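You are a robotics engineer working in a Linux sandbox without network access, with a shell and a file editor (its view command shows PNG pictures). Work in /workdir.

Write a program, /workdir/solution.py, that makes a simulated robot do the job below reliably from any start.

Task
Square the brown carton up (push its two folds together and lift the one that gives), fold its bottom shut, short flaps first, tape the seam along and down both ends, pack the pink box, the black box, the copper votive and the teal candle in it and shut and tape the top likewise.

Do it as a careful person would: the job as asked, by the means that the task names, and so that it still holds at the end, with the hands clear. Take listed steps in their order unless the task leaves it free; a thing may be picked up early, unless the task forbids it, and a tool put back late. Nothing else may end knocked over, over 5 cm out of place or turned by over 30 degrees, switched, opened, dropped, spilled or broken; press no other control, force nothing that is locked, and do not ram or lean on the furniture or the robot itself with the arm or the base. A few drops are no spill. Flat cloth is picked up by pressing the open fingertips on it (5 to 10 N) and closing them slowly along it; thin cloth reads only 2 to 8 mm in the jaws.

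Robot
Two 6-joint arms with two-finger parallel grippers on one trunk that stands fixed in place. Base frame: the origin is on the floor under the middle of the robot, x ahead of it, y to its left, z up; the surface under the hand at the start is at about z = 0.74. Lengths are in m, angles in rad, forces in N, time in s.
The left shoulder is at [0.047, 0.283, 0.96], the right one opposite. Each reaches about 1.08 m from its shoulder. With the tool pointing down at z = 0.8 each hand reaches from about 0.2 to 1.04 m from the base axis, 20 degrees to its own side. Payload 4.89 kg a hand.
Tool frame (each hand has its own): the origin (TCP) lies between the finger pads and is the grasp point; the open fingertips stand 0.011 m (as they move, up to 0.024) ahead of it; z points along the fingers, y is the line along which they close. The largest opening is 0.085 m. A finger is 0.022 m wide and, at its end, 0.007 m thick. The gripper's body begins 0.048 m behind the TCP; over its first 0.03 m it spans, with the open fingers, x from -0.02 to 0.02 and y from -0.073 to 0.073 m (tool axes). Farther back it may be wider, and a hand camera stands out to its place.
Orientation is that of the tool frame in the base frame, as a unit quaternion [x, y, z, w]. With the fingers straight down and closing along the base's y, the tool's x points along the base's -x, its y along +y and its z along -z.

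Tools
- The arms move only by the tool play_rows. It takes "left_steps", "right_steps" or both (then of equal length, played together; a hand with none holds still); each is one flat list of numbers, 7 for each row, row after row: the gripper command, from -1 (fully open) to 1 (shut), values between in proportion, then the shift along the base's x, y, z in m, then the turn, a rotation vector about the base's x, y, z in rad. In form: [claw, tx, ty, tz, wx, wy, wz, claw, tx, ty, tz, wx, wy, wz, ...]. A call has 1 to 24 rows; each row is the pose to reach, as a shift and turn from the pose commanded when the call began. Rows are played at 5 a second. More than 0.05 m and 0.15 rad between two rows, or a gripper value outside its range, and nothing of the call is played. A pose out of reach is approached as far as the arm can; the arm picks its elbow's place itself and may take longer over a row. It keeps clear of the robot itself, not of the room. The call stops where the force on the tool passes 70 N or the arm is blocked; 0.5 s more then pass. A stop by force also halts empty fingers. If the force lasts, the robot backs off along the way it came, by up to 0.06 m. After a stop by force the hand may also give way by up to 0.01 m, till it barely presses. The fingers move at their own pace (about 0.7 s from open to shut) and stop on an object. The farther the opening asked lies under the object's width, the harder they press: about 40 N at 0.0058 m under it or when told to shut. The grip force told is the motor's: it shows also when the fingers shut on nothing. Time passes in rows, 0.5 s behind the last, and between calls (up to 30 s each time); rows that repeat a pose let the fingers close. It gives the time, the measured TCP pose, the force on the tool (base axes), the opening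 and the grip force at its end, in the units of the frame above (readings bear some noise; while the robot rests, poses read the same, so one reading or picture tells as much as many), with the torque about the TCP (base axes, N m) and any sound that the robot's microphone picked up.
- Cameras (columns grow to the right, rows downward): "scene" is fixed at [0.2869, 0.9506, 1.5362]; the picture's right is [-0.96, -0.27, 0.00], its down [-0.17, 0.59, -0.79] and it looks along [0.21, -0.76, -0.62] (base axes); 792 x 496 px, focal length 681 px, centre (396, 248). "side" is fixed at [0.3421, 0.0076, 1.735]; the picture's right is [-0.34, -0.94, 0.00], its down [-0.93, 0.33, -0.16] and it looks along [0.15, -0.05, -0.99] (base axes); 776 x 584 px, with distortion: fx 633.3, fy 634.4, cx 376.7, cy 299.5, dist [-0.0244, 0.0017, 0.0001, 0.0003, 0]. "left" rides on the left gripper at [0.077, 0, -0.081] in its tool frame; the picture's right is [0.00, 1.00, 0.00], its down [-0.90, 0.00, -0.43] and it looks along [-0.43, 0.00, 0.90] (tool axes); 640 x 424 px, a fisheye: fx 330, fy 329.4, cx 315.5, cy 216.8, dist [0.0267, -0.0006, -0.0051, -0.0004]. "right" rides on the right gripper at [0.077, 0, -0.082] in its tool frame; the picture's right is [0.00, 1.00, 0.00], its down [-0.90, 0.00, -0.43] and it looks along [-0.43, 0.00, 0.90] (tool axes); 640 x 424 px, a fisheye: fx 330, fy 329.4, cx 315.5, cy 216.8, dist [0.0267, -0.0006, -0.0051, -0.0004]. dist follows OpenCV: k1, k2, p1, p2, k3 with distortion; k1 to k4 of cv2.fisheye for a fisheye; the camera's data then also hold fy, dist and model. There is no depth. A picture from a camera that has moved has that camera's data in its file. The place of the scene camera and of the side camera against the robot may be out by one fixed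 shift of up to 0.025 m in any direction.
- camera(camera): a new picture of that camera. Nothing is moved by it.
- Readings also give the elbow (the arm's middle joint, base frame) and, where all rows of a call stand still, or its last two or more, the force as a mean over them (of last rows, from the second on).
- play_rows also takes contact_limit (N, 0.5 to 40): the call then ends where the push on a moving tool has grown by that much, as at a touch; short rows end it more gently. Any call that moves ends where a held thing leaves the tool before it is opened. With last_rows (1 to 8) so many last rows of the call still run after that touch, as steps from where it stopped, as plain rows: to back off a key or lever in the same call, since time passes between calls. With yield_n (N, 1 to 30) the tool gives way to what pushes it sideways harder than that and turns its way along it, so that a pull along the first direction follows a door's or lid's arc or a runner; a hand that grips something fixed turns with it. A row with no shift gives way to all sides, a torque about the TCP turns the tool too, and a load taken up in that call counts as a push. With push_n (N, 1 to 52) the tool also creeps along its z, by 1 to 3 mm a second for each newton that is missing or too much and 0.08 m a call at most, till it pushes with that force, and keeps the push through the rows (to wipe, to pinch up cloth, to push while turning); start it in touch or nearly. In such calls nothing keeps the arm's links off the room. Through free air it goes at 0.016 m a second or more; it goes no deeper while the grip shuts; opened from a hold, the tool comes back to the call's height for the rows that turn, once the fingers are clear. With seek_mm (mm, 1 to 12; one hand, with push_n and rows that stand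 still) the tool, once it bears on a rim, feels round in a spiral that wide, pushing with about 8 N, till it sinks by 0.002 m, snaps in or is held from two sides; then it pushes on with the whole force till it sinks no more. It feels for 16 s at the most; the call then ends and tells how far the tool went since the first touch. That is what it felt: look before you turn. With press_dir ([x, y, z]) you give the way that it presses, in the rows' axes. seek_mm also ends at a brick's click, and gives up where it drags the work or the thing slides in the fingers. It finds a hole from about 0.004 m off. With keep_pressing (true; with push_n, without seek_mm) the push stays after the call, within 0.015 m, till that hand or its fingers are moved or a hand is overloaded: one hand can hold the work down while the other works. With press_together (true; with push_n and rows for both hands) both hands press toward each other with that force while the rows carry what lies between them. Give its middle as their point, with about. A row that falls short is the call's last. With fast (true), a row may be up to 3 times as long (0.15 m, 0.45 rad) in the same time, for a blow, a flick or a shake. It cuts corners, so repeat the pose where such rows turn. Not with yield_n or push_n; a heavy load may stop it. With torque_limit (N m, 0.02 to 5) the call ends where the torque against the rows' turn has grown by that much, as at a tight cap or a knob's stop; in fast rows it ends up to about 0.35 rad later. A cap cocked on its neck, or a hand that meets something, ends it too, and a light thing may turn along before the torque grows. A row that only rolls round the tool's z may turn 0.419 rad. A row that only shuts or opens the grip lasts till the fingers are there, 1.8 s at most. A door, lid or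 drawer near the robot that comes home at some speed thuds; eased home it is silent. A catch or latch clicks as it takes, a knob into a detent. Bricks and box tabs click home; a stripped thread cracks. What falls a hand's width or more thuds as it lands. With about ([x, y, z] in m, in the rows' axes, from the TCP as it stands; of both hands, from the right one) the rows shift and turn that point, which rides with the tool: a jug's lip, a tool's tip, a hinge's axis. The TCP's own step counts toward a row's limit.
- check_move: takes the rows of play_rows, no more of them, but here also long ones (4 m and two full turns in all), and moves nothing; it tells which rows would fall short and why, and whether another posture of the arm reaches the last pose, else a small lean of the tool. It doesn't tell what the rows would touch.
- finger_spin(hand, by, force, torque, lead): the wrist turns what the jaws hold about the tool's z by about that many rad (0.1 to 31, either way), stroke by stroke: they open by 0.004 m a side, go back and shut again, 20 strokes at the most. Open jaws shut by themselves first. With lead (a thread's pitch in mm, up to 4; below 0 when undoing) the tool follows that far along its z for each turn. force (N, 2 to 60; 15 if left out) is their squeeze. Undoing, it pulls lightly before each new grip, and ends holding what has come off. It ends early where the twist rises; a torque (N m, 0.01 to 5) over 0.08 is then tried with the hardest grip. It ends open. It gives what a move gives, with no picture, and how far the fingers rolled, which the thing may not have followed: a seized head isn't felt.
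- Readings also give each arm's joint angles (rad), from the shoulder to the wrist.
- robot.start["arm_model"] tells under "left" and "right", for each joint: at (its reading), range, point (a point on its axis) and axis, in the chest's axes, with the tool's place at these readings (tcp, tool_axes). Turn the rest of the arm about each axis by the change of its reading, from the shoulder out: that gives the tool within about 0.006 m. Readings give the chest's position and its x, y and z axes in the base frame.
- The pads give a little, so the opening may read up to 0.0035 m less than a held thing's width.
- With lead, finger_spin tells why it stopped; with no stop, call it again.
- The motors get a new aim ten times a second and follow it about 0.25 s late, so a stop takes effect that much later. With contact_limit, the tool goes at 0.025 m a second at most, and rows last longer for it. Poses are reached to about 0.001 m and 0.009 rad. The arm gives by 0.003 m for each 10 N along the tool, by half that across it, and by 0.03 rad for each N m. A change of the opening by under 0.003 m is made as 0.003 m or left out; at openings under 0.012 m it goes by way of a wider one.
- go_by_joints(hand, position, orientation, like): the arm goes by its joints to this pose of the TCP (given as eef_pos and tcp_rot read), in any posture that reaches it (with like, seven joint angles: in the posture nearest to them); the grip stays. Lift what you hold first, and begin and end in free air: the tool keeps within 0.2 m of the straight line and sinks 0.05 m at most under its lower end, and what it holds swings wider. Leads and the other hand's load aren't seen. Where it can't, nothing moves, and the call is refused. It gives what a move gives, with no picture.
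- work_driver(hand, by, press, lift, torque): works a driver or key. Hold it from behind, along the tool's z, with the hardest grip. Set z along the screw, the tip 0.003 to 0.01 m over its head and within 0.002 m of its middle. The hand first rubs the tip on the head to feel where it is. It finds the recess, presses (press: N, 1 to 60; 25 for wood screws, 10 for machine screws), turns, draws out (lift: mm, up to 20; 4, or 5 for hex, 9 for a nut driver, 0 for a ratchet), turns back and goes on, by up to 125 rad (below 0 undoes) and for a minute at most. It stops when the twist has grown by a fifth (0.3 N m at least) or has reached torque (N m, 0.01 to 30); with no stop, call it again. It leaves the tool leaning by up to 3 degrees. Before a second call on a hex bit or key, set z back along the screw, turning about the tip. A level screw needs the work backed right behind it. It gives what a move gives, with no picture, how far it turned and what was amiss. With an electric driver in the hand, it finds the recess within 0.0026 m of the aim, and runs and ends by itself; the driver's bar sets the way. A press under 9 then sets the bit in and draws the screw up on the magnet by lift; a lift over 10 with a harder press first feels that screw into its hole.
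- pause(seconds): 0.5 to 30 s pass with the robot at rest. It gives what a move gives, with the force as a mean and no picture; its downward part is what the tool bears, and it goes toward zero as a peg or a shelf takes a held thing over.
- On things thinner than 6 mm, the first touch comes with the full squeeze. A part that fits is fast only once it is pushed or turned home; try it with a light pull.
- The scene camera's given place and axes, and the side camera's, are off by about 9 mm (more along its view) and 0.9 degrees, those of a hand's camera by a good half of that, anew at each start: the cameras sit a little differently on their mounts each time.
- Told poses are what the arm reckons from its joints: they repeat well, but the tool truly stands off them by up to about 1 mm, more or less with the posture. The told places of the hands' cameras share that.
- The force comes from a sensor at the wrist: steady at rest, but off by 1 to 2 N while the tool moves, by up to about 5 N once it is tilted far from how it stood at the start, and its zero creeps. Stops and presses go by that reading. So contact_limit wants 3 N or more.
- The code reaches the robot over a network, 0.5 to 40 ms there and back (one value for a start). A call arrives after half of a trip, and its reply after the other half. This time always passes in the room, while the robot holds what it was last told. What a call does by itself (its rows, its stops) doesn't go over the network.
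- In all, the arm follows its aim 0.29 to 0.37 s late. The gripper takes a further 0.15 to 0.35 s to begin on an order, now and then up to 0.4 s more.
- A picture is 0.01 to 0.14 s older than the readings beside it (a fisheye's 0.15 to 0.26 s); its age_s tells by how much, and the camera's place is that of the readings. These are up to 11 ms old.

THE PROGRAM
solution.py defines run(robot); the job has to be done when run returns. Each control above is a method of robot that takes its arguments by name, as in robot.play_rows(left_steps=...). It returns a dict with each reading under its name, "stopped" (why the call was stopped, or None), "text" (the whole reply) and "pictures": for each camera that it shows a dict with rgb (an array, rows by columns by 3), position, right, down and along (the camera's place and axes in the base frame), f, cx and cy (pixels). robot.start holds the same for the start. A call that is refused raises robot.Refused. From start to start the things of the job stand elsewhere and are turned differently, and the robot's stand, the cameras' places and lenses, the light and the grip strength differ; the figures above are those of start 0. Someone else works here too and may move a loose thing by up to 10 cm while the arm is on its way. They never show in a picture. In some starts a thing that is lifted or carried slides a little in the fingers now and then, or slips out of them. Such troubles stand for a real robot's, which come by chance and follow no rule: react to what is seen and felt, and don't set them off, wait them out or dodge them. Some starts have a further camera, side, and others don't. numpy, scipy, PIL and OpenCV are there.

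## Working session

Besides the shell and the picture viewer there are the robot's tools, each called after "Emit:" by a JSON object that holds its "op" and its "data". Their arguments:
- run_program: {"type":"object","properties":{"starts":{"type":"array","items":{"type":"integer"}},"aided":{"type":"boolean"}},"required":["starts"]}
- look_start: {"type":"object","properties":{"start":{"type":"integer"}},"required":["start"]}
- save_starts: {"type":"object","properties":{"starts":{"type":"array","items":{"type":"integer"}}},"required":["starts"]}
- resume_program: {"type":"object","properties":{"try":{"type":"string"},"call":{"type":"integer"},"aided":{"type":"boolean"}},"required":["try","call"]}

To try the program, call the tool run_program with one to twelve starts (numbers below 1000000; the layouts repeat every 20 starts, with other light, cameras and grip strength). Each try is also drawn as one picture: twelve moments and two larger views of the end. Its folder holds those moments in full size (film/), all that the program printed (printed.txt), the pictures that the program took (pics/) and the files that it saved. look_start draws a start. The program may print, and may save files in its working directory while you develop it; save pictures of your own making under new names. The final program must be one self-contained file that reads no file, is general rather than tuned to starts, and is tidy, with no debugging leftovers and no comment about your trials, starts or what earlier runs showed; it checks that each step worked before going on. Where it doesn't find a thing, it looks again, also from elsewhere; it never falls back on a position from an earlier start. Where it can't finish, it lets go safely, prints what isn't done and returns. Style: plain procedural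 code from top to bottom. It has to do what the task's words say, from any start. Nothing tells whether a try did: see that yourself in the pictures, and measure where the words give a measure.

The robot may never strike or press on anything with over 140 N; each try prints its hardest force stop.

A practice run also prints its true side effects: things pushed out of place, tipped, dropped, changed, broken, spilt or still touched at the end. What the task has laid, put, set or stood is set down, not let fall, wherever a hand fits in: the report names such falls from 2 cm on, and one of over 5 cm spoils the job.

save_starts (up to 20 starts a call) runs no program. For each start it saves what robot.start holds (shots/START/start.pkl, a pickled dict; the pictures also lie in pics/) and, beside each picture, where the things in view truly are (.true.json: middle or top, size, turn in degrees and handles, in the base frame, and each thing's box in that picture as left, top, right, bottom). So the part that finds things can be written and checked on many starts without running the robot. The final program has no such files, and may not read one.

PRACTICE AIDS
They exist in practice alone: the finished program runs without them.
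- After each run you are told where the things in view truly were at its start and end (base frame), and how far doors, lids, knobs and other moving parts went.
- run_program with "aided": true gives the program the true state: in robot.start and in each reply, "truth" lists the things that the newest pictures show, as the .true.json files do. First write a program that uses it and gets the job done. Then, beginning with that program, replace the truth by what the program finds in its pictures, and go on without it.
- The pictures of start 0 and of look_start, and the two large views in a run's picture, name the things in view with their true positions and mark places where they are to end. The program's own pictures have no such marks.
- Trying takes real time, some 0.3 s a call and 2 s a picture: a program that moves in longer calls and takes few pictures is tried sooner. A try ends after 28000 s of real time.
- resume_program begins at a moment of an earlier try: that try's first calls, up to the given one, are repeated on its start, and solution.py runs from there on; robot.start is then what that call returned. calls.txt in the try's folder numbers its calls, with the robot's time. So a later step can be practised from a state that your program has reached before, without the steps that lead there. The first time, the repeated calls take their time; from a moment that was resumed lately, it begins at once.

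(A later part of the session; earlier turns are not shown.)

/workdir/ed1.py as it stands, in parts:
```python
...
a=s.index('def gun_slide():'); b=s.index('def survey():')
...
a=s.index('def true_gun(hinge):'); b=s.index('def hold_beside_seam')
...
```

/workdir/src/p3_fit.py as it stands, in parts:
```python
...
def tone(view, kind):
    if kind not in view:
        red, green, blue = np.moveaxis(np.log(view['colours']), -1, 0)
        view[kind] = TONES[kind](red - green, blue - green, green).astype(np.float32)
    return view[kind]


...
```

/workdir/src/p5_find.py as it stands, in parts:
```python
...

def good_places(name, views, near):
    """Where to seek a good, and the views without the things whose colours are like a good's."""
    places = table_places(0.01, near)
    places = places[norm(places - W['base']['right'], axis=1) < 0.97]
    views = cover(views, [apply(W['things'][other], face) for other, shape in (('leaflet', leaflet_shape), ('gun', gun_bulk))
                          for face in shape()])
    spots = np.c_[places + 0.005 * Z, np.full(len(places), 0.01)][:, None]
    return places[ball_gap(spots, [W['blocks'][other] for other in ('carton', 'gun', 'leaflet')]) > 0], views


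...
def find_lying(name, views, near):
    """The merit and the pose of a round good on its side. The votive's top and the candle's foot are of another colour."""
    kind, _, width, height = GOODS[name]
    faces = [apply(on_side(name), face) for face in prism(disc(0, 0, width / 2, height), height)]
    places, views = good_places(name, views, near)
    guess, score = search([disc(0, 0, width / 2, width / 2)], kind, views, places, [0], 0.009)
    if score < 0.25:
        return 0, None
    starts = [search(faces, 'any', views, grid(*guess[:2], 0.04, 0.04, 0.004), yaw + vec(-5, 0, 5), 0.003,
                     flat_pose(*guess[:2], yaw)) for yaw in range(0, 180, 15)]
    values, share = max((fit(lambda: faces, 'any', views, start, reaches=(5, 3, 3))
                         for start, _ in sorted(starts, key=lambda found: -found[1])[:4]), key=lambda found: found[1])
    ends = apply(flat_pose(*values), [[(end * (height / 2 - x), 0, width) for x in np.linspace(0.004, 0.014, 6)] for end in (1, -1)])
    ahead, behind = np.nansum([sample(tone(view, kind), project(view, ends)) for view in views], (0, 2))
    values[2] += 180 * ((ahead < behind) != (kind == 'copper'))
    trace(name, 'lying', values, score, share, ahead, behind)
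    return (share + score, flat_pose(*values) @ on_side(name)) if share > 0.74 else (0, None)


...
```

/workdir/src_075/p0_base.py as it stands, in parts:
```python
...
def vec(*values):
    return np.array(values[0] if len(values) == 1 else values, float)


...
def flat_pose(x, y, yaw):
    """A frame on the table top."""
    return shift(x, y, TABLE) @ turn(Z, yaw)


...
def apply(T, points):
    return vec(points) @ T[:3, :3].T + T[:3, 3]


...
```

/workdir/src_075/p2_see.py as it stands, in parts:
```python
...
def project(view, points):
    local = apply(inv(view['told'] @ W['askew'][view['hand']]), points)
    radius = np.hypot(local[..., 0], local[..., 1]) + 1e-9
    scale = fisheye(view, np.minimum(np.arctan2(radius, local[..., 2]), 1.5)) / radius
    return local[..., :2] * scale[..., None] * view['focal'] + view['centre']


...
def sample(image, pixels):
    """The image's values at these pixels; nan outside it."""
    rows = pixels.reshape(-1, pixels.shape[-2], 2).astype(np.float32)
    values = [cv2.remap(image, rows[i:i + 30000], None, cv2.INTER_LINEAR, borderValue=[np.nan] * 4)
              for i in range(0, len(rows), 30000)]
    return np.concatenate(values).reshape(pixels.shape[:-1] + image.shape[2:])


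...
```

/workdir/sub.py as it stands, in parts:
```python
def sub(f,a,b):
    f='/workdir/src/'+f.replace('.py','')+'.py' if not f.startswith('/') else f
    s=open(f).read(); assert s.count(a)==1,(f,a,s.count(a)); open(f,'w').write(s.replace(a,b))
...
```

```bash
cd /workdir && cat > ed3.py <<'E'
from sub import *
sub('p5_find',"""    ends = apply(flat_pose(*values), [[(end * (height / 2 - x), 0, width) for x in np.linspace(0.004, 0.014, 6)] for end in (1, -1)])
    ahead, behind = np.nansum([sample(tone(view, kind), project(view, ends)) for view in views], (0, 2))
""","""    ends = [[(end * (height / 2 - x), 0, width) for x in np.linspace(0.004, 0.014, 6)] for end in (1, -1)]
    seen = vec([sample(tone(view, kind), project(view, apply(flat_pose(*values), ends))) for view in views])
    ahead, behind = np.nansum(seen, (0, 2)) / np.isfinite(seen).sum((0, 2)).clip(1)
""")
E
cat sub.py; cat src/p2_see.py src/p3_fit.py
```

```text
def sub(f,a,b):
    f='/workdir/src/'+f.replace('.py','')+'.py' if not f.startswith('/') else f
    s=open(f).read(); assert s.count(a)==1,(f,a,s.count(a)); open(f,'w').write(s.replace(a,b))
def redef(f,first,nxt,new):
    f='/workdir/src/'+f.replace('.py','')+'.py'; s=open(f).read(); a=s.index(first); b=s.index(nxt,a+1) if nxt else len(s); open(f,'w').write(s[:a]+new+s[b:])
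# ---------------------------------------------------------------- the hand cameras

def camera_pose(picture):
    axes = np.c_[picture['right'], picture['down'], picture['along']]
    return pose(picture['position'], Rotation.from_matrix(axes).as_matrix())


def viewpoint(hand, eye, target, toward):
    """The tool pose from which the hand's camera looks at target, with its picture's foot toward that side."""
    along = unit(vec(target) - eye)
    down = unit(toward - along * (toward @ along))
    return pose(eye, np.c_[np.cross(down, along), down, along]) @ inv(W['mount'][hand])


def fisheye(view, angle):
    return angle * np.polyval([*view['dist'][::-1], 1], angle * angle)


def project(view, points):
    local = apply(inv(view['told'] @ W['askew'][view['hand']]), points)
    radius = np.hypot(local[..., 0], local[..., 1]) + 1e-9
    scale = fisheye(view, np.minimum(np.arctan2(radius, local[..., 2]), 1.5)) / radius
    return local[..., :2] * scale[..., None] * view['focal'] + view['centre']


def rays(view, pixels):
    """The directions of these pixels in the camera's own frame."""
    offset = (pixels - view['centre']) / view['focal']
    radius = norm(offset, axis=-1, keepdims=True) + 1e-9
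    angle = np.interp(radius, fisheye(view, np.linspace(0, 1.5, 400)), np.linspace(0, 1.5, 400))
    return np.concatenate([offset / radius * np.sin(angle), np.cos(angle)], -1)


def sample(image, pixels):
    """The image's values at these pixels; nan outside it."""
    rows = pixels.reshape(-1, pixels.shape[-2], 2).astype(np.float32)
    values = [cv2.remap(image, rows[i:i + 30000], None, cv2.INTER_LINEAR, borderValue=[np.nan] * 4)
              for i in range(0, len(rows), 30000)]
    return np.concatenate(values).reshape(pixels.shape[:-1] + image.shape[2:])


def make_view(hand, picture):
    """A picture with its colours balanced on the grey table, and nan where the robot is in the way."""
    view = {'hand': hand, 'told': camera_pose(picture), 'dist': picture['dist'], 'raw': picture['rgb'],
            'focal': vec(picture['f'], picture['fy']), 'centre': vec(picture['cx'], picture['cy'])}
    hidden = (cv2.blur(picture['rgb'].max(2), (5, 5)) < 3).astype(np.uint8)
    for other in HANDS:
        for ball in arm_balls(other, solve_joints(other, W['at'][other]), opening(other)):
            local = apply(inv(view['told']), ball[:3])
            if local[2] > max(ball[3], 0.2 * norm(local)):
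                size = 1.15 * np.arcsin(ball[3] / norm(local)) * picture['f'] + 14
                cv2.circle(hidden, project(view, ball[:3]).astype(int), int(size), 1, -1)
    colours = cv2.GaussianBlur(picture['rgb'].astype(np.float32), (0, 0), 0.6) + 1
    colours[hidden > 0] = np.nan
    seen = colours[::3, ::3].reshape(-1, 3)
    seen = seen[(seen[:, 1] > 70) & (seen.max(1) < 235)]
    tints = np.log(seen / seen[:, 1:2])
    tint = np.zeros(3)
    for width in (0.2, 0.12, 0.08, 0.05):
        near = norm(tints - tint, axis=1) < width
        tint = np.median(tints[near], 0) if near.sum() > 200 else tint
    level = np.median(seen[near, 1]) if near.sum() > 200 else 140
    view['colours'] = (colours / np.exp(tint) / level).astype(np.float32)
    return view


def look(hand):
    reply = W['robot'].camera(camera=hand)
    note(reply)
    return make_view(hand, reply['pictures'][hand])


def calibrate(views):
    """Find how each camera truly sits on its hand, from spots that several pictures show."""
    sift = cv2.SIFT_create(1500, contrastThreshold=0.02, enable_precise_upscale=True)
    spots = []
    for view in views:
        points, codes = sift.detectAndCompute(cv2.cvtColor(view['raw'], cv2.COLOR_RGB2GRAY),
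                                              np.isfinite(view['colours'][..., 0]).astype(np.uint8))
        spots.append((rays(view, vec([point.pt for point in points])), codes))
    pairs = []
    for i, j in itertools.combinations(range(len(views)), 2):
        found = [(a.queryIdx, a.trainIdx) for a, b in cv2.BFMatcher().knnMatch(spots[i][1], spots[j][1], k=2)
                 if a.distance < 0.75 * b.distance]
        if found:
            first, second = np.transpose(found)
            pairs.append((i, j, spots[i][0][first], spots[j][0][second]))

    def askew(values):
        return {hand: pose(v[:3], Rotation.from_rotvec(v[3:]).as_matrix()) for hand, v in zip(HANDS, values.reshape(2, 6))}

    def misses(values):
        mounts = askew(values)
        frames = [view['told'] @ mounts[view['hand']] for view in views]
        out = []
        for i, j, a, b in pairs:
            a, b, line = a @ frames[i][:3, :3].T, b @ frames[j][:3, :3].T, unit(frames[j][:3, 3] - frames[i][:3, 3])
            across = np.cross(a, line)
            out.append(np.sum(across * b, 1) / np.hypot(norm(across, axis=1), norm(np.cross(b, line), axis=1)))
        return np.concatenate(out) * 330

    values = np.zeros(12)
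    for scale in (4, 1.5, 0.5):
        good = np.abs(misses(values)) < 4 * scale
        values = least_squares(lambda v: np.r_[misses(v)[good], v * np.tile(np.repeat([60, 30], 3), 2)], values,
                               loss='cauchy', f_scale=scale, x_scale=0.01).x
    W['askew'] = askew(values)
    return good.sum()


# ---------------------------------------------------------------- finding things by their outlines

def ramp(value, low, high):
    return np.clip((value - low) / (high - low), 0, 1)


def printed(light):
    """How much fine bright print there is about each pixel."""
    light = np.nan_to_num(light)
    return cv2.blur(cv2.morphologyEx(light, cv2.MORPH_TOPHAT, np.ones((5, 5))), (11, 11))


# How much a pixel looks like each kind of thing, from its log red/green, log blue/green and log brightness.
TONES = {
    'card': lambda r, b, l: ramp((r - b) * (1 + 2 * ramp(l, 0.3, 0.6)), 0.08, 0.38) * ramp(-b - 0.5 * r, -0.06, 0.03),
    'red': lambda r, b, l: ramp(r + 0.6 * b, 0.1, 0.55) * ramp(b, 0.3, 0.1),
    'pink': lambda r, b, l: ramp(r + b, 0.03, 0.13) * ramp(b, -0.03, 0.02) * ramp(l, -0.6, -0.3),
    'teal': lambda r, b, l: ramp(-r, 0.08, 0.38) * ramp(b, 0.2, 0.1),
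    'black': lambda r, b, l: np.maximum(ramp(-l, 0.15, 0.65), ramp(printed(l), 0.03, 0.1)) * ramp(np.abs(r + b / 2), 0.15, 0.07),
    'copper': lambda r, b, l: ramp(r, 0.05, 0.25) * ramp(r + b, -0.04, 0.06) * ramp(b, 0.03, -0.02) * ramp(r, 0.8, 0.65),
    'grey': lambda r, b, l: ramp(np.hypot(r, b), 0.2, 0.08) * ramp(l, -0.7, -0.35),
    'paper': lambda r, b, l: ramp(l, 0.0, 0.25) * ramp(np.abs(r - b), 0.33, 0.22),
    'any': lambda r, b, l: np.dstack([2.5 * r, 2.5 * b, l]),
}


def tone(view, kind):
    if kind not in view:
        red, green, blue = np.moveaxis(np.log(view['colours']), -1, 0)
        view[kind] = TONES[kind](red - green, blue - green, green).astype(np.float32)
    return view[kind]


def contrast(inner, outer, kind):
    return np.tanh(2 * norm(inner - outer, axis=-1)) if kind == 'any' else inner - outer


def rectangle(x0, x1, y0, y1, z):
    return vec((x0, y0, z), (x1, y0, z), (x1, y1, z), (x0, y1, z))


def disc(x, y, radius, z):
    angles = np.arange(0, 360, 15)
    return np.c_[x + radius * cos(angles), y + radius * sin(angles), np.full(24, z)]


def prism(top, depth):
    """The faces of a solid that reaches this far down from its top face."""
    return [top] + [vec(a, b, b - depth * Z, a - depth * Z) for a, b in zip(top, np.roll(top, -1, 0))]


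def outline(faces):
    """Points along the faces' edges, as weights on the faces' corners; and for each its edge's way and outward way."""
    corners = np.concatenate(faces)
    spacing = np.ptp(corners, axis=0).max() / 24
    weights, ways, outs, first = [], [], [], 0
    for face in faces:
        for i, (a, b) in enumerate(zip(face, np.roll(face, -1, 0))):
            count, way, radial = int(norm(b - a) / spacing) + 1, unit(b - a), a - face.mean(0)
            row = np.zeros((count, len(corners)))
            row[:, first + (i + 1) % len(face)] = (np.arange(count) + 0.5) / count
            row[:, first + i] = 1 - row.sum(1)
            weights.append(row)
            ways += [way] * count
            outs += [unit(radial - way * (radial @ way))] * count
        first += len(face)
    return np.concatenate(weights), vec(ways), vec(outs)


def silhouette(view, faces):
    filled = np.zeros(view['raw'].shape[:2], np.uint8)
    for face in faces:
        border = np.linspace(face, np.roll(face, -1, 0), 6, axis=1).reshape(-1, 3)
        cv2.fillPoly(filled, [np.round(project(view, border) * 16).astype(np.int32)], 1, shift=4)
    return filled


def cover(views, faces):
    """The views without what these faces fill."""
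    return [dict({key: value for key, value in view.items() if key not in TONES},
                 colours=np.where(silhouette(view, faces)[..., None], np.float32('nan'), view['colours'])) for view in views]


def rim(view, faces, points, ways, outs):
    """The points' pixels and outward normals, and which of them lie on the solid's silhouette."""
    pixels = project(view, points)
    normals = unit(project(view, points + 0.001 * ways) - pixels)[:, ::-1] * [1, -1]
    normals *= np.sign(np.sum(normals * (project(view, points + 0.001 * outs) - pixels), 1))[:, None]
    beyond = sample(silhouette(view, faces).astype(np.float32), pixels[:, None] + normals[:, None] * [[2.5], [4.5]])
    return pixels, normals, beyond.max(1) < 0.5


def grid(x, y, half_x, half_y, step):
    """Points on the table's plane round x, y."""
    xs, ys = (middle + step * np.arange(-round(half / step), round(half / step) + 1)
              for middle, half in ((x, half_x), (y, half_y)))
    return np.stack(np.meshgrid(xs, ys, [TABLE]), -1).reshape(-1, 3)


def search(faces, kind, views, places, yaws, inset, near=None):
    """The x, y and yaw at which the shape is most plainly of its kind inside and not outside, and its score.

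    A solid is judged by the silhouette that it shows at the pose near; flat faces need no such pose."""
    weights, ways, outs = outline(faces)
    points = weights @ np.concatenate(faces)
    places = places[:, None]
    picks = [np.arange(len(points)) for _ in views]
    if near is not None:
        placed = [apply(near, face) for face in faces]
        picks = [np.flatnonzero(rim(view, placed, apply(near, points), ways @ near[:3, :3].T, outs @ near[:3, :3].T)[2])
                 for view in views]

    def score(origins, axes, most):
        total, count, seen = np.zeros((3, len(origins)))
        for view, pick in zip(views, picks):
            pick = pick[np.linspace(0, len(pick) - 1, min(most, len(pick))).astype(int)]
            if len(pick):
                inner, outer = (sample(tone(view, kind), project(view, origins + (points + s * inset * outs)[pick] @ axes))
                                for s in (-1, 1))
                steps = contrast(inner, outer, kind)
                total += np.nansum(steps, 1)
                count += np.isfinite(steps).sum(1) + 0.1 * len(pick)
                seen = np.maximum(seen, np.isfinite(steps).mean(1))
        return total / np.maximum(count, 1), 0.2 + 0.8 * seen

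    turns = np.stack([turn(Z, yaw)[:3, :3].T for yaw in yaws])
    rough = np.stack([np.multiply(*score(places, axes, 12)) for axes in turns])
    which_yaw, which_place = np.unravel_index(np.argsort(-rough, axis=None)[:400], rough.shape)
    fine, weight = score(places[which_place], turns[which_yaw], 100)
    best = np.argmax(fine * weight)
    return vec(*places[which_place[best], 0, :2], yaws[which_yaw[best]]), fine[best]


def fit(shape, kind, views, start, trust=(), reaches=(10, 6, 3, 3), frame=flat_pose):
    """Move a shape (x, y, yaw, then the shape's own values, each known to about trust) onto its edges in the views.

    Returns the values, and the share of its visible outline that then lies on an edge."""
    def faces_at(values):
        return [apply(frame(*values[:3]), face) for face in shape(*values[3:])]

    values = vec(start)
    scale = vec(0.05, 0.05, 30, *trust)
    for reach in reaches:
        faces = faces_at(values)
        weights, ways, outs = outline(faces)
        offsets = np.arange(-reach - 1.5, reach + 1.6, 0.5)
        middles, edges, visible = offsets[3:-3], [], 0
        for view in views:
            pixels, normals, outside = rim(view, faces, weights @ np.concatenate(faces), ways, outs)
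            across = pixels[:, None] + offsets[:, None] * normals[:, None]
            profile = sample(tone(view, kind), across)
            drop = contrast(profile[:, :-6], profile[:, 6:], kind)
            if kind == 'any' and np.ptp(faces[0][:, 2]) < 0.001:
                outside |= weights[:, :len(faces[0])].any(1)
            elif kind == 'card' and reach < 7:
                colours = sample(tone(view, 'any'), across)
                drop = np.maximum(drop, profile[:, :-6] * contrast(colours[:, :-6], colours[:, 6:], 'any'))
            outside &= np.isfinite(drop).all(1)
            drop = np.nan_to_num(drop).clip(0)
            peak = middles[(drop * (1 - 0.4 * np.abs(middles) / reach)).argmax(1)]
            drop = drop ** 2 * (np.abs(middles - peak[:, None]) < 2.1)
            found = pixels + normals * (drop @ middles / (drop.sum(1) + 1e-9))[:, None]
            good = outside & (drop.max(1) > 0.06)
            edges.append((view, weights[good], found[good], normals[good]))
            visible += outside.sum()

        def misses(trial):
            corners = np.concatenate(faces_at(trial))
            return np.concatenate([np.sum((project(view, w @ corners) - found) * normals, 1) for view, w, found, normals in edges]
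                                  + [(trial - start) / scale])

        values = least_squares(misses, values, x_scale=scale, loss='cauchy', f_scale=reach / 4, max_nfev=12).x
    return values, (np.abs(misses(values)[:-len(values)]) < 1.8).sum() / (visible + 5)


# ---------------------------------------------------------------- the things

# Half the carton's length and width between its walls' middles, the flaps' length, and the height of the
# long flaps' hinges when it stands on its open top flaps and when it stands on its shut bottom.
LONG, SHORT, FLAP, BOTTOM_UP, UPRIGHT = 0.107, 0.082, 0.081, 0.182, 0.105
LYING = pose((0.1315, 0, 0.0837), np.c_[Y, -Z, -X])

# name: (tone, length (0 if round), width, height)
GOODS = {'pink box': ('pink', 0.09, 0.048, 0.046), 'black box': ('black', 0.08, 0.045, 0.034),
         'copper votive': ('copper', 0, 0.05, 0.062), 'teal candle': ('teal', 0, 0.048, 0.066)}

# The middle of the gun's roll of tape, in the gun's frame, and its radius.
ROLL, ROLL_RADIUS = vec(0.037, 0.0095, 0.029), 0.0555


def flat_shape():
    return (prism(rectangle(-0.1315, 0.1315, -0.182, 0.022, 0.012), 0.009)
            + prism(rectangle(-0.1315, 0.1315, 0, 0.182, 0.0035), 0.0035)
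            + [rectangle(-0.128, 0.128, 0.02, 0.182, 0.009), rectangle(-0.05, 0.05, -0.186, 0.186, 0.008)])


def carton_shape(hinge, shear, *bends):
    """The set-up carton with its upper flaps (far, left, near, right) bent inward by so many degrees."""
    skew = np.eye(3)
    skew[1, 0] = np.tan(np.radians(shear))
    faces = []
    for out, bend in zip((X, Y, -X, -Y), bends):
        along = np.cross(Z, out)
        half, width, top = (LONG, SHORT, hinge - 0.0035) if out[0] else (SHORT, LONG, hinge)
        crease, way = out * (half + 0.001) + top * Z, FLAP * (Z * cos(bend) - out * sin(bend))
        faces.append(vec([crease + s * (width + 0.001) * along - z * Z
                          for s, z in ((-1, 0), (1, 0), (1, top), (-1, top))]) @ skew)
        faces.append(vec([crease + s * (width - 0.005) * along + k * way for s, k in ((-1, 0), (1, 0), (1, 1), (-1, 1))]) @ skew)
    return faces


def good_shape(name):
    _, length, width, height = GOODS[name]
    if length:
        return prism(rectangle(-length / 2, length / 2, -width / 2, width / 2, height), height)
    return prism(disc(0, 0, width / 2, height), 0.01)


def gun_shape():
    return [disc(*ROLL[:2], 0.0385, 0.054)] + prism(rectangle(-0.1535, -0.027, -0.029, -0.007, 0.041), 0.024)


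def gun_bulk():
    corners = (-0.155, -0.031), (-0.155, -0.005), (0.02, 0.066), (0.06, 0.066), (0.1, 0.03), (0.158, -0.04), (0.15, -0.067)
    return prism(vec([(x, y, 0.058) for x, y in corners]), 0.058)


def on_side(name):
    """The frame of a round good that lies with its top toward x, in a frame on the table under its middle."""
    return pose((-GOODS[name][3] / 2, 0, GOODS[name][2] / 2), np.c_[Y, Z, X])


def on_rim(pitch):
    """The frame of the gun when it stands on its roll's rim and its handle's end, in a frame on the table under the roll."""
    axes = np.c_[(cos(pitch), 0, sin(pitch)), (sin(pitch), 0, -cos(pitch)), Y]
    return pose(ROLL_RADIUS * Z - axes @ ROLL, axes)


def tipped(T):
    return bool(T[2, 2] < 0.5)


def leaflet_shape():
    return [vec((-0.0965, -0.21, 0.002), (0.053, -0.21, 0.265), (0.053, 0.21, 0.265), (-0.0965, 0.21, 0.002))]


def table_shape():
    return [rectangle(0, 0.6, 0, 0.9, 0)]


def hull(T, points):
    """An obstacle, as the planes round these points of frame T."""
    return np.unique(ConvexHull(apply(T, points)).equations.round(6), axis=0)


def place_thing(name, T):
    """Note where a thing is, and the room that it takes."""
    if name in GOODS and not GOODS[name][1] and not tipped(T):
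        T = pose(T[:3, 3])
    W['things'][name] = T
    if name in GOODS:
        top = good_shape(name)[0] if GOODS[name][1] else disc(0, 0, GOODS[name][2] * 0.53, GOODS[name][3])[::3]
        W['blocks'][name] = hull(T, np.r_[top, top * (1, 1, 0)])
    elif name == 'gun':
        W['blocks'][name] = hull(T, np.concatenate(gun_bulk()))
    elif name == 'leaflet':
        W['blocks'][name] = hull(T, np.r_[rectangle(-0.1, 0.1, -0.212, 0.212, 0), rectangle(0.051, 0.06, -0.212, 0.212, 0.268)])
    elif name == 'table':
        W['blocks']['lamp beside it'] = block(T @ shift(0.455, -0.28, -0.7), (0.065, 0.365, 1.015))
        W['blocks']['wall behind it'] = block(T @ shift(0.735, 0.3, -0.7), (0.2, 2, 2))
        W['blocks']['its far end'] = hull(T, np.r_[rectangle(0, 0.6, 0.86, 1.7, 0), rectangle(0, 0.6, 1.15, 1.7, 0.35)])
    elif name == 'flat':
        W['blocks']['carton'] = block(T, (0.263, 0.372, 0.013))
```

```bash
cd /workdir && python3 ed3.py && timeout 550 python3 t_ly2.py 2>&1 | tail -30; cat fmt.py; cat par; cat t2.py
```

```text
078_start626 (45,) copp up 0.67 0.70 lying 0.68 0.79 err [-3. -2.] -1 ends 0.8 0.0 ACC 0.6s
078_start626 (46, 47) copp up 0.45 0.52 lying 0.77 0.78 err [-1. -4.] -3 ends 1.0 0.0 ACC 0.9s
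078_start626 (48, 49) copp up 0.55 0.59 lying 0.66 0.86 err [-2. -2.] -3 ends 0.8 0.0 ACC 0.9s
078_start626 (50, 51) copp up 0.43 0.56 lying 0.73 0.89 err [ 1. -2.] -8 ends 0.5 0.0 ACC 0.8s
078_start620 (72,) copp up 0.49 0.53 lying 0.53 0.85 err [-1. -2.] -1 ends 0.6 0.1 ACC 0.7s
078_start620 (73, 74) copp up 0.32 0.54 lying 0.56 0.80 err [-1. -3.] 5 ends 0.4 0.0 ACC 1.1s
078_start620 (75, 76) copp up 0.48 0.68 lying 0.61 0.87 err [-1. -2.] -2 ends 0.8 0.0 ACC 0.9s
078_start620 (77,) copp up 0.54 0.42 lying 0.82 0.58 err [-12. -32.] 172 ends 0.0 0.7  0.6s
078_start620 (78, 79) copp up 0.39 0.45 lying 0.54 0.87 err [-1. -2.] -1 ends 0.5 0.0 ACC 1.2s
078_start620 (80, 81) copp up 0.58 0.58 lying 0.62 0.91 err [-1. -2.] -1 ends 0.8 0.0 ACC 0.8s
078_start620 (89, 90) teal up 0.49 0.47 lying 0.73 0.99 err [-0. -1.] 1 ends 0.7 1.0 ACC 0.8s
078_start620 (91,) teal up 0.68 0.52 lying 0.84 0.93 err [ 1. -1.] 1 ends 0.7 0.9 ACC 0.6s
078_start631 (52, 53) copp up 0.51 0.55 lying 0.70 0.83 err [-1. -3.] -1 ends 1.0 0.0 ACC 0.9s
078_start631 (54,) copp up 0.45 0.32 lying 0.79 0.53 err [-30.  21.] 8 ends 0.0 0.0  0.7s
078_start631 (55, 56) copp up 0.53 0.53 lying 0.72 0.83 err [-1. -2.] -2 ends 1.0 0.0 ACC 0.9s
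078_start631 (59,) teal up 0.78 0.51 lying 0.83 0.85 err [-1. -1.] 0 ends 0.7 1.0 ACC 0.6s
078_start631 (62, 63) teal up 0.63 0.44 lying 0.76 0.98 err [-0. -2.] 0 ends 0.6 1.0 ACC 0.8s
078_start631 (64,) teal up 0.83 0.46 lying 0.68 0.88 err [-1. -1.] 0 ends 0.6 1.0 ACC 0.7s
"""wrap lines longer than 130 in src/p*.py; the syntax tree must stay the same"""
import ast,glob,io,tokenize
for f in sorted(glob.glob('src/p[0-9]*.py')):
    s0=s=open(f).read(); skip=set()
    while True:
        L=s.split('\n'); n=next((i for i,l in enumerate(L) if len(l)>130 and l not in skip),None)
        if n is None: break
        st=[]; c=[]; prev=None
        for t in tokenize.generate_tokens(io.StringIO(s).readline):
            if t.start[0]==n+1 and st and prev and prev.end[0]==n+1 and t.type not in (tokenize.NL,tokenize.NEWLINE) and t.start[1]<=130 and len(L[n])-t.start[1]+st[-1]<=130:
                k=0 if t.string=='for' else 1 if prev.string==',' else 2 if t.string in ('+','if','or','and') else None
                if k is not None: c.append((len(st)*3+k+4*(t.start[1]<50)-t.start[1]/200,t.start[1],st[-1]))
            if t.type==tokenize.OP and t.string in '([{': st.append(t.end[1])
            if t.type==tokenize.OP and t.string in ')]}': st.pop()
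            prev=t
        if not c: skip.add(L[n]); print('BY HAND',f,L[n]); continue
        _,col,ind=min(c); L[n:n+1]=[L[n][:col].rstrip(),' '*ind+L[n][col:]]; print('\n'.join(L[n:n+2])); s='\n'.join(L)
    assert ast.dump(ast.parse(s))==ast.dump(ast.parse(s0)); open(f,'w').write(s)
#!/bin/bash
export OMP_NUM_THREADS=1 OPENBLAS_NUM_THREADS=1
(python3 $1 0 1 2 3 4 5 6 7 8 9 > v/o1.txt 2>&1 &  python3 $1 10 11 12 13 14 15 16 17 18 19 > v/o2.txt 2>&1; wait); cat v/o1.txt v/o2.txt
exec(open('dev.py').read())
for s in map(int,sys.argv[1:]):
    truth_world(s); t=time.time(); o=str(s)
    try:
        P,moves=plan_work(); S=W['station']; k=[np.allclose(x[0],S) and x[1]==W['spread'] for x in stations()].index(True)
        fixed=obstacles('carton',*GOODS)
        r=min(least_room(S[None],l,b)[0] for l,b in((taping_legs(UPRIGHT)+taping_legs(BOTTOM_UP),obstacles('carton','gun',*GOODS)),(closing_legs(UPRIGHT,25)+closing_legs(BOTTOM_UP,0)+packing_legs()+tumble_legs(W['spread']),fixed)))
        o+=' st#%d %s %.0f | slide %s'%(k,xy(S),r*1000,xy(inv(W['things']['flat'])@P))
        for n,F in moves: o+=' %s[%.0f]%s'%(n[:4],choose_grasp(n,True)[2]*1000,xy(F)); place_thing(n,F)
        place_carton('lying',P@SQUARED); o+=' |2'
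        for n,F in plan_clearing(True)[0]: o+=' %s[%.0f]%s'%(n[:4],choose_grasp(n,True)[2]*1000,xy(F)); place_thing(n,F)
        place_carton('splayed',S); o+=' then'
        for n in GOODS:
            o+=' %.0f'%(choose_grasp(n)[2]*1000)
            if choose_grasp(n)[2]<.002: o+='/%.0f'%(choose_grasp(n,True)[2]*1000)
            del W['blocks'][n]
    except Stuck as e: o+=' '+str(e)
    print(o,'%.1fs'%(time.time()-t))
```

```bash
cd /workdir && python3 fmt.py; time ./par t2.py
```

```text
BY HAND src/p6_plan.py     """For the gun on its rim: how the hand holds its roll, the hand's pose when the gun is half over at a free spot, and that spot."""
0 st#0 (0.520 0.040 12) 23 | slide (0.000 0.000 0) copp[24](0.450 -0.170 -120) |2 then 22 25 21 40 44.3s
1 st#0 (0.510 0.030 8) 23 | slide (0.007 -0.039 0) pink[42](0.540 -0.170 -60) teal[47](0.435 -0.170 -150) |2 then 32 26 18 15 43.1s
2 st#0 (0.500 0.080 20) 18 | slide (0.000 0.000 -0) blac[8](0.645 -0.080 -120) |2 then 8 30 40 19 39.1s
3 st#0 (0.570 0.020 16) 10 | slide (-0.000 0.000 -0) blac[35](0.570 -0.185 -120) teal[34](0.690 -0.170 30) |2 copp[15](0.675 0.250 -150) then -19/4 17 22 20 42.5s
4 st#0 (0.410 0.000 12) 14 | slide (0.000 0.000 -24) |2 then 17 33 32 16 29.4s
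5 st#0 (0.510 0.090 20) 19 | slide (-0.000 -0.020 16) pink[31](0.615 -0.095 0) blac[7](0.375 -0.110 180) |2 then 21 15 26 40 37.4s
6 st#0 (0.410 0.010 12) 10 | slide (-0.014 0.042 -0) pink[40](0.300 0.325 0) teal[30](0.345 -0.185 -120) blac[28](0.690 -0.155 180) |2 then 27 16 15 19 39.8s
7 st#0 (0.500 0.060 16) 23 | slide (0.000 0.000 0) teal[23](0.615 -0.230 30) copp[26](0.360 -0.125 180) |2 then 30 35 40 40 45.6s
8 st#0 (0.420 0.000 8) 19 | slide (0.020 -0.020 8) pink[17](0.435 -0.200 -90) |2 then 13 35 13 40 35.2s
9 st#0 (0.490 0.000 4) 7 | slide (-0.030 -0.026 -0) copp[34](0.285 -0.065 150) teal[28](0.585 0.235 120) blac[27](0.360 -0.185 -120) |2 then 28 19 31 18 43.8s
10 st#0 (0.420 0.010 12) 14 | slide (0.023 -0.039 24) teal[30](0.615 -0.110 0) pink[14](0.795 -0.035 180) copp[38](0.705 -0.125 180) |2 then 12 14 24 15 43.9s
11 st#0 (0.430 0.010 8) 13 | slide (0.088 -0.076 8) pink[35](0.615 -0.125 -90) teal[47](0.645 -0.020 0) |2 blac[33](0.300 0.250 0) then 8 35 15 21 58.1s
12 st#0 (0.510 0.020 8) 23 | slide (0.000 0.000 0) pink[21](0.720 -0.110 0) teal[43](0.825 -0.080 90) copp[25](0.735 0.115 -90) |2 then 26 18 13 14 57.9s
13 st#0 (0.490 0.060 16) 20 | slide (0.042 -0.014 16) teal[37](0.675 -0.110 0) |2 then 10 32 40 28 40.1s
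14 st#0 (0.550 0.050 12) 15 | slide (0.000 -0.000 -0) blac[15](0.435 -0.155 -90) teal[28](0.435 -0.260 60) |2 then 31 29 40 40 37.7s
15 st#0 (0.420 0.000 8) 19 | slide (0.061 -0.039 8) pink[43](0.585 -0.155 -90) copp[29](0.300 -0.185 -150) |2 then 25 5 17 36 43.7s
16 st#0 (0.390 0.000 12) 5 | slide (0.040 -0.002 0) pink[21](0.495 -0.200 -120) |2 then 34 32 21 40 21.9s
17 st#0 (0.520 0.070 16) 23 | slide (0.000 0.000 -0) pink[17](0.615 -0.170 0) |2 then 32 35 20 27 43.3s
18 st#0 (0.460 0.030 12) 20 | slide (0.000 -0.000 -0) pink[32](0.465 -0.200 0) |2 then 34 35 30 39 26.9s
19 st#0 (0.410 -0.030 12) 4 | slide (0.000 0.000 24) copp[24](0.435 -0.215 -120) blac[13](0.570 -0.230 60) pink[35](0.315 -0.230 -150) teal[18](0.600 -0.140 0) |2 then 17 35 18 18 39.3s
real	6m53.810s
user	10m12.913s
sys	0m41.151s
```

```bash
cd /workdir && python3 - <<'E'
from sub import *
sub('p6_plan','''"""For the gun on its rim: how the hand holds its roll, the hand's pose when the gun is half over at a free spot, and that spot."""''',
'''"""For the gun on its rim: the hold on its roll, the hand's poses over, at and away from a free spot, and that spot."""''')
E
python3 fmt.py; ./mk final; cp -r src src_080; cp solution.py final_080.py; wc solution.py; python3 - <<'E'
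import ast,re
s=open('/workdir/solution.py').read()
t=ast.parse(s)
names=[n.name for n in t.body if isinstance(n,ast.FunctionDef)]
for n in t.body:
    if isinstance(n,ast.Assign):
        for x in ast.walk(n.targets[0]):
            if isinstance(x,ast.Name): names.append(x.id)
print([n for n in names if len(re.findall(r'\b'+n+r'\b',s))<2])
# unused locals
for f in ast.walk(t):
    if isinstance(f,ast.FunctionDef):
        st={x.id for x in ast.walk(f) if isinstance(x,ast.Name) and isinstance(x.ctx,ast.Store)}|{a.arg for a in f.args.args}
        ld={x.id for x in ast.walk(f) if isinstance(x,ast.Name) and isinstance(x.ctx,ast.Load)}
        if st-ld-{'_'}: print(f.name,st-ld-{'_'})
print(re.findall(r'.*(?:trace|print\(|open\(|truth).*',s))
E
```

```text
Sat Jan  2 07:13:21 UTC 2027
  2231  13716 106339 solution.py
[]
good_places {'name'}
["            print('While letting go:', why)", "            print('Stopped: %s. Not done: %s.' % (why, '; '.join(what for what, _ in STEPS[i:])))", "    print('The carton is set up, packed and taped.')"]
```

```bash
cd /workdir && sed -i 's/good_places(name, views, near)/good_places(views, near)/' src/p5_find.py && grep -n good_places src/*.py && ./mk final && rm -r src_080 && cp -r src src_080 && cp solution.py final_080.py
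```

```text
src/p5_find.py:46:def good_places(views, near):
src/p5_find.py:60:    places, views = good_places(views, near)
src/p5_find.py:79:    places, views = good_places(views, near)
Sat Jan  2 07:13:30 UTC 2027
```

Emit:
{"op": "run_program", "data": {"starts": [800,801,802,803,804,805,806,807,808,809,810,811]}}

```text
start 800: the program ran to its end; ended at 800 s after 345 calls; force stops 0; side effects: none; picture: runs/080_start800/film.png
truly, at the start (base frame, m): brown carton middle [0.545, 0.16, 0.742], turned -90.0 degrees; pink box middle [0.465, -0.274, 0.763], turned 117.0 degrees; brown carton inside top [0.5, 0.16, 0.823], turned -90.0 degrees; black box middle [0.645, -0.255, 0.757], turned 0.0 degrees; copper votive middle [0.512, -0.15, 0.771], turned 135.0 degrees; teal candle middle [0.559, -0.283, 0.773], turned 24.0 degrees; red tape gun middle [0.549, 0.374, 0.769], turned 10.0 degrees; brown carton left top flap middle [0.632, 0.185, 0.748], turned to 0.0 degrees (shut 90.0, open 0.0); brown carton front top flap middle [0.636, 0.16, 0.742], turned to 0.0 degrees (shut 90.0, open 0.0); brown carton left wall middle [0.545, 0.185, 0.748], turned to 2.0 degrees (shut 90.0, open 0.0); carton leaflet middle [0.884, 0.08, 0.873], turned -90.0 degrees; brown carton right top flap middle [0.632, -0.025, 0.745], turned to -0.0 degrees (shut 90.0, open 0.0); brown carton right wall middle [0.545, -0.025, 0.745], turned to 2.0 degrees (shut 90.0, open 0.0); brown carton left bottom flap middle [0.458, 0.185, 0.748], turned to 0.0 degrees (shut 90.0, open 0.0); brown carton back top flap middle [0.636, 0.0, 0.751], turned to 0.0 degrees (shut 90.0, open 0.0); brown carton back wall middle [0.545, 0.0, 0.751], turned to 178.0 degrees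 (shut 90.0, open 0.0)
truly, at the end (base frame, m): brown carton middle [0.485, 0.123, 0.792], turned 15.0 degrees; pink box middle [0.538, 0.083, 0.77], turned -75.0 degrees; brown carton inside top [0.506, 0.044, 0.748], turned 15.0 degrees; black box middle [0.484, 0.007, 0.764], turned -75.0 degrees; copper votive middle [0.56, 0.009, 0.778], turned 90.0 degrees; teal candle middle [0.461, 0.082, 0.78], turned 129.0 degrees; brown carton front top flap middle [0.496, 0.084, 0.843], turned to 90.1 degrees (shut 90.0, open 0.0); brown carton back top flap middle [0.523, 0.006, 0.843], turned to 90.2 degrees (shut 90.0, open 0.0); brown carton left top flap middle [0.445, 0.03, 0.839], turned to 89.9 degrees (shut 90.0, open 0.0); brown carton right top flap middle [0.574, 0.06, 0.839], turned to 89.9 degrees (shut 90.0, open 0.0); brown carton back wall middle [0.533, -0.033, 0.792], turned to 92.4 degrees (shut 90.0, open 0.0); brown carton left wall middle [0.406, 0.018, 0.792], turned to 87.6 degrees (shut 90.0, open 0.0); brown carton right wall middle [0.612, 0.072, 0.792], turned to 87.6 degrees (shut 90.0, open 0.0); brown carton left bottom flap middle [0.445, 0.03, 0.745], turned to 89.7 degrees (shut 90.0, open 0.0); brown carton front bottom flap middle [0.496, 0.084, 0.742], turned to 90.0 degrees (shut 90.0, open 0.0); brown carton back bottom flap middle [0.523, 0.006, 0.742], turned to 90.0 degrees (shut 90.0, open 0.0)
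truly, parts that move: brown carton left top flap turns from 90 (shut) to 0 (open) degrees: 0 at the start, -44.2 to 90.4 on the way, 89.9 at the end; brown carton front top flap turns from 90 (shut) to 0 (open) degrees: 0 at the start, -45.6 to 90.3 on the way, 90.1 at the end; brown carton left wall turns from 90 (shut) to 0 (open) degrees: 2 at the start, 2 to 135 on the way, 87.6 at the end; brown carton right top flap turns from 90 (shut) to 0 (open) degrees: -0 at the start, -47.1 to 90 on the way, 89.9 at the end; brown carton right wall turns from 90 (shut) to 0 (open) degrees: 2 at the start, 2 to 135 on the way, 87.6 at the end; brown carton left bottom flap turns from 90 (shut) to 0 (open) degrees: 0 at the start, -0.2 to 92.2 on the way, 89.7 at the end; brown carton back top flap turns from 90 (shut) to 0 (open) degrees: 0 at the start, -45.7 to 90.3 on the way, 90.2 at the end; brown carton back wall turns from 90 (shut) to 0 (open) degrees: 178 at the start, 45 to 178 on the way, 92.4 at the end
The carton is set up, packed and taped.

start 801: the program ran to its end; ended at 899 s after 405 calls; force stops 0; side effects: none; picture: runs/080_start801/film.png
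truly, at the start (base frame, m): pink box middle [0.548, -0.093, 0.763], turned -123.0 degrees; brown carton inside top [0.572, 0.257, 0.823], turned -100.0 degrees; black box middle [0.68, -0.137, 0.757], turned -122.0 degrees; copper votive middle [0.75, -0.015, 0.771], turned 84.0 degrees; teal candle middle [0.431, -0.127, 0.773], turned 147.0 degrees; red tape gun middle [0.607, 0.477, 0.769], turned 10.0 degrees; brown carton left bottom flap middle [0.534, 0.289, 0.748], turned to 0.0 degrees (shut 90.0, open 0.0); brown carton front bottom flap middle [0.526, 0.265, 0.742], turned to 0.0 degrees (shut 90.0, open 0.0); brown carton left wall middle [0.621, 0.274, 0.748], turned to 2.0 degrees (shut 90.0, open 0.0); brown carton right wall middle [0.584, 0.067, 0.745], turned to 2.0 degrees (shut 90.0, open 0.0); brown carton back wall middle [0.589, 0.092, 0.751], turned to 178.0 degrees (shut 90.0, open 0.0); brown carton right bottom flap middle [0.498, 0.082, 0.745], turned to -0.0 degrees (shut 90.0, open 0.0); brown carton right top flap middle [0.67, 0.052, 0.745], turned to -0.0 degrees (shut 90.0, open 0.0); brown carton back bottom flap middle [0.499, 0.108, 0.751], turned to 0.0 degrees (shut 90.0, open 0.0); brown carton back top flap middle [0.679, 0.076, 0.751], turned to 0.0 degrees (shut 90.0, open 0.0); brown carton left top flap middle [0.707, 0.259, 0.748], turned to 0.0 degrees (shut 90.0, open 0.0)
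truly, at the end (base frame, m): brown carton middle [0.502, 0.124, 0.792], turned 10.0 degrees; pink box middle [0.55, 0.079, 0.77], turned -79.0 degrees; brown carton inside top [0.516, 0.043, 0.748], turned 10.0 degrees; black box middle [0.49, 0.007, 0.764], turned 101.0 degrees; copper votive middle [0.566, 0.006, 0.778], turned -40.0 degrees; teal candle middle [0.474, 0.083, 0.78], turned -111.0 degrees; brown carton front top flap middle [0.509, 0.084, 0.843], turned to 90.2 degrees (shut 90.0, open 0.0); brown carton back top flap middle [0.53, 0.004, 0.843], turned to 90.2 degrees (shut 90.0, open 0.0); brown carton left top flap middle [0.454, 0.034, 0.839], turned to 89.9 degrees (shut 90.0, open 0.0); brown carton right top flap middle [0.585, 0.054, 0.839], turned to 89.9 degrees (shut 90.0, open 0.0); brown carton back wall middle [0.537, -0.036, 0.792], turned to 92.3 degrees (shut 90.0, open 0.0); brown carton left wall middle [0.414, 0.025, 0.792], turned to 87.7 degrees (shut 90.0, open 0.0); brown carton right wall middle [0.625, 0.063, 0.792], turned to 87.7 degrees (shut 90.0, open 0.0); brown carton left bottom flap middle [0.454, 0.034, 0.745], turned to 89.7 degrees (shut 90.0, open 0.0); brown carton front bottom flap middle [0.509, 0.084, 0.742], turned to 90.0 degrees (shut 90.0, open 0.0); brown carton back bottom flap middle [0.53, 0.004, 0.742], turned to 90.0 degrees (shut 90.0, open 0.0)
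truly, parts that move: brown carton left bottom flap turns from 90 (shut) to 0 (open) degrees: 0 at the start, -0.4 to 92.9 on the way, 89.7 at the end; brown carton front bottom flap turns from 90 (shut) to 0 (open) degrees: 0 at the start, 0 to 90.3 on the way, 90 at the end; brown carton left wall turns from 90 (shut) to 0 (open) degrees: 2 at the start, 2 to 135 on the way, 87.7 at the end; brown carton right wall turns from 90 (shut) to 0 (open) degrees: 2 at the start, 2 to 135 on the way, 87.7 at the end; brown carton back wall turns from 90 (shut) to 0 (open) degrees: 178 at the start, 45 to 178 on the way, 92.3 at the end; brown carton right bottom flap turns from 90 (shut) to 0 (open) degrees: -0 at the start, -0.1 to 93 on the way, 89.7 at the end; brown carton right top flap turns from 90 (shut) to 0 (open) degrees: -0 at the start, -45.4 to 90 on the way, 89.9 at the end; brown carton back bottom flap turns from 90 (shut) to 0 (open) degrees: 0 at the start, 0 to 90.3 on the way, 90 at the end
The carton is set up, packed and taped.

start 802: the program ran to its end; ended at 854 s after 390 calls; force stops 0; side effects: none; picture: runs/080_start802/film.png
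truly, at the start (base frame, m): brown carton middle [0.486, 0.236, 0.742], turned -76.0 degrees; pink box middle [0.396, -0.12, 0.763], turned -102.0 degrees; brown carton inside top [0.443, 0.225, 0.823], turned -76.0 degrees; black box middle [0.608, -0.044, 0.757], turned 19.0 degrees; copper votive middle [0.309, -0.079, 0.771], turned 149.0 degrees; teal candle middle [0.306, -0.25, 0.773], turned 167.0 degrees; carton leaflet middle [0.82, 0.023, 0.873], turned -88.0 degrees; brown carton right wall middle [0.531, 0.056, 0.745], turned to 2.0 degrees (shut 90.0, open 0.0); red tape gun middle [0.473, 0.454, 0.769], turned 3.0 degrees; brown carton right top flap middle [0.616, 0.078, 0.745], turned to -0.0 degrees (shut 90.0, open 0.0); brown carton back wall middle [0.525, 0.081, 0.751], turned to 178.0 degrees (shut 90.0, open 0.0); brown carton right bottom flap middle [0.446, 0.035, 0.745], turned to -0.0 degrees (shut 90.0, open 0.0); brown carton back top flap middle [0.613, 0.103, 0.751], turned to 0.0 degrees (shut 90.0, open 0.0); brown carton back bottom flap middle [0.436, 0.058, 0.751], turned to 0.0 degrees (shut 90.0, open 0.0); brown carton left top flap middle [0.565, 0.281, 0.748], turned to 0.0 degrees (shut 90.0, open 0.0); brown carton front top flap middle [0.575, 0.258, 0.742], turned to 0.0 degrees (shut 90.0, open 0.0)
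truly, at the end (base frame, m): brown carton middle [0.447, 0.171, 0.792], turned 22.0 degrees; pink box middle [0.504, 0.137, 0.77], turned -68.0 degrees; brown carton inside top [0.477, 0.095, 0.748], turned 22.0 degrees; black box middle [0.459, 0.056, 0.764], turned -68.0 degrees; copper votive middle [0.534, 0.066, 0.778], turned 51.0 degrees; teal candle middle [0.428, 0.126, 0.78], turned -37.0 degrees; brown carton front top flap middle [0.462, 0.133, 0.843], turned to 90.2 degrees (shut 90.0, open 0.0); brown carton left top flap middle [0.418, 0.073, 0.839], turned to 89.9 degrees (shut 90.0, open 0.0); brown carton back top flap middle [0.498, 0.059, 0.843], turned to 90.2 degrees (shut 90.0, open 0.0); brown carton right top flap middle [0.542, 0.119, 0.839], turned to 89.9 degrees (shut 90.0, open 0.0); brown carton left wall middle [0.381, 0.057, 0.792], turned to 87.7 degrees (shut 90.0, open 0.0); brown carton back wall middle [0.513, 0.022, 0.792], turned to 92.3 degrees (shut 90.0, open 0.0); brown carton right wall middle [0.579, 0.136, 0.792], turned to 87.7 degrees (shut 90.0, open 0.0); brown carton left bottom flap middle [0.418, 0.073, 0.745], turned to 89.7 degrees (shut 90.0, open 0.0); brown carton front bottom flap middle [0.462, 0.133, 0.742], turned to 90.0 degrees (shut 90.0, open 0.0); brown carton back bottom flap middle [0.498, 0.059, 0.742], turned to 90.0 degrees (shut 90.0, open 0.0)
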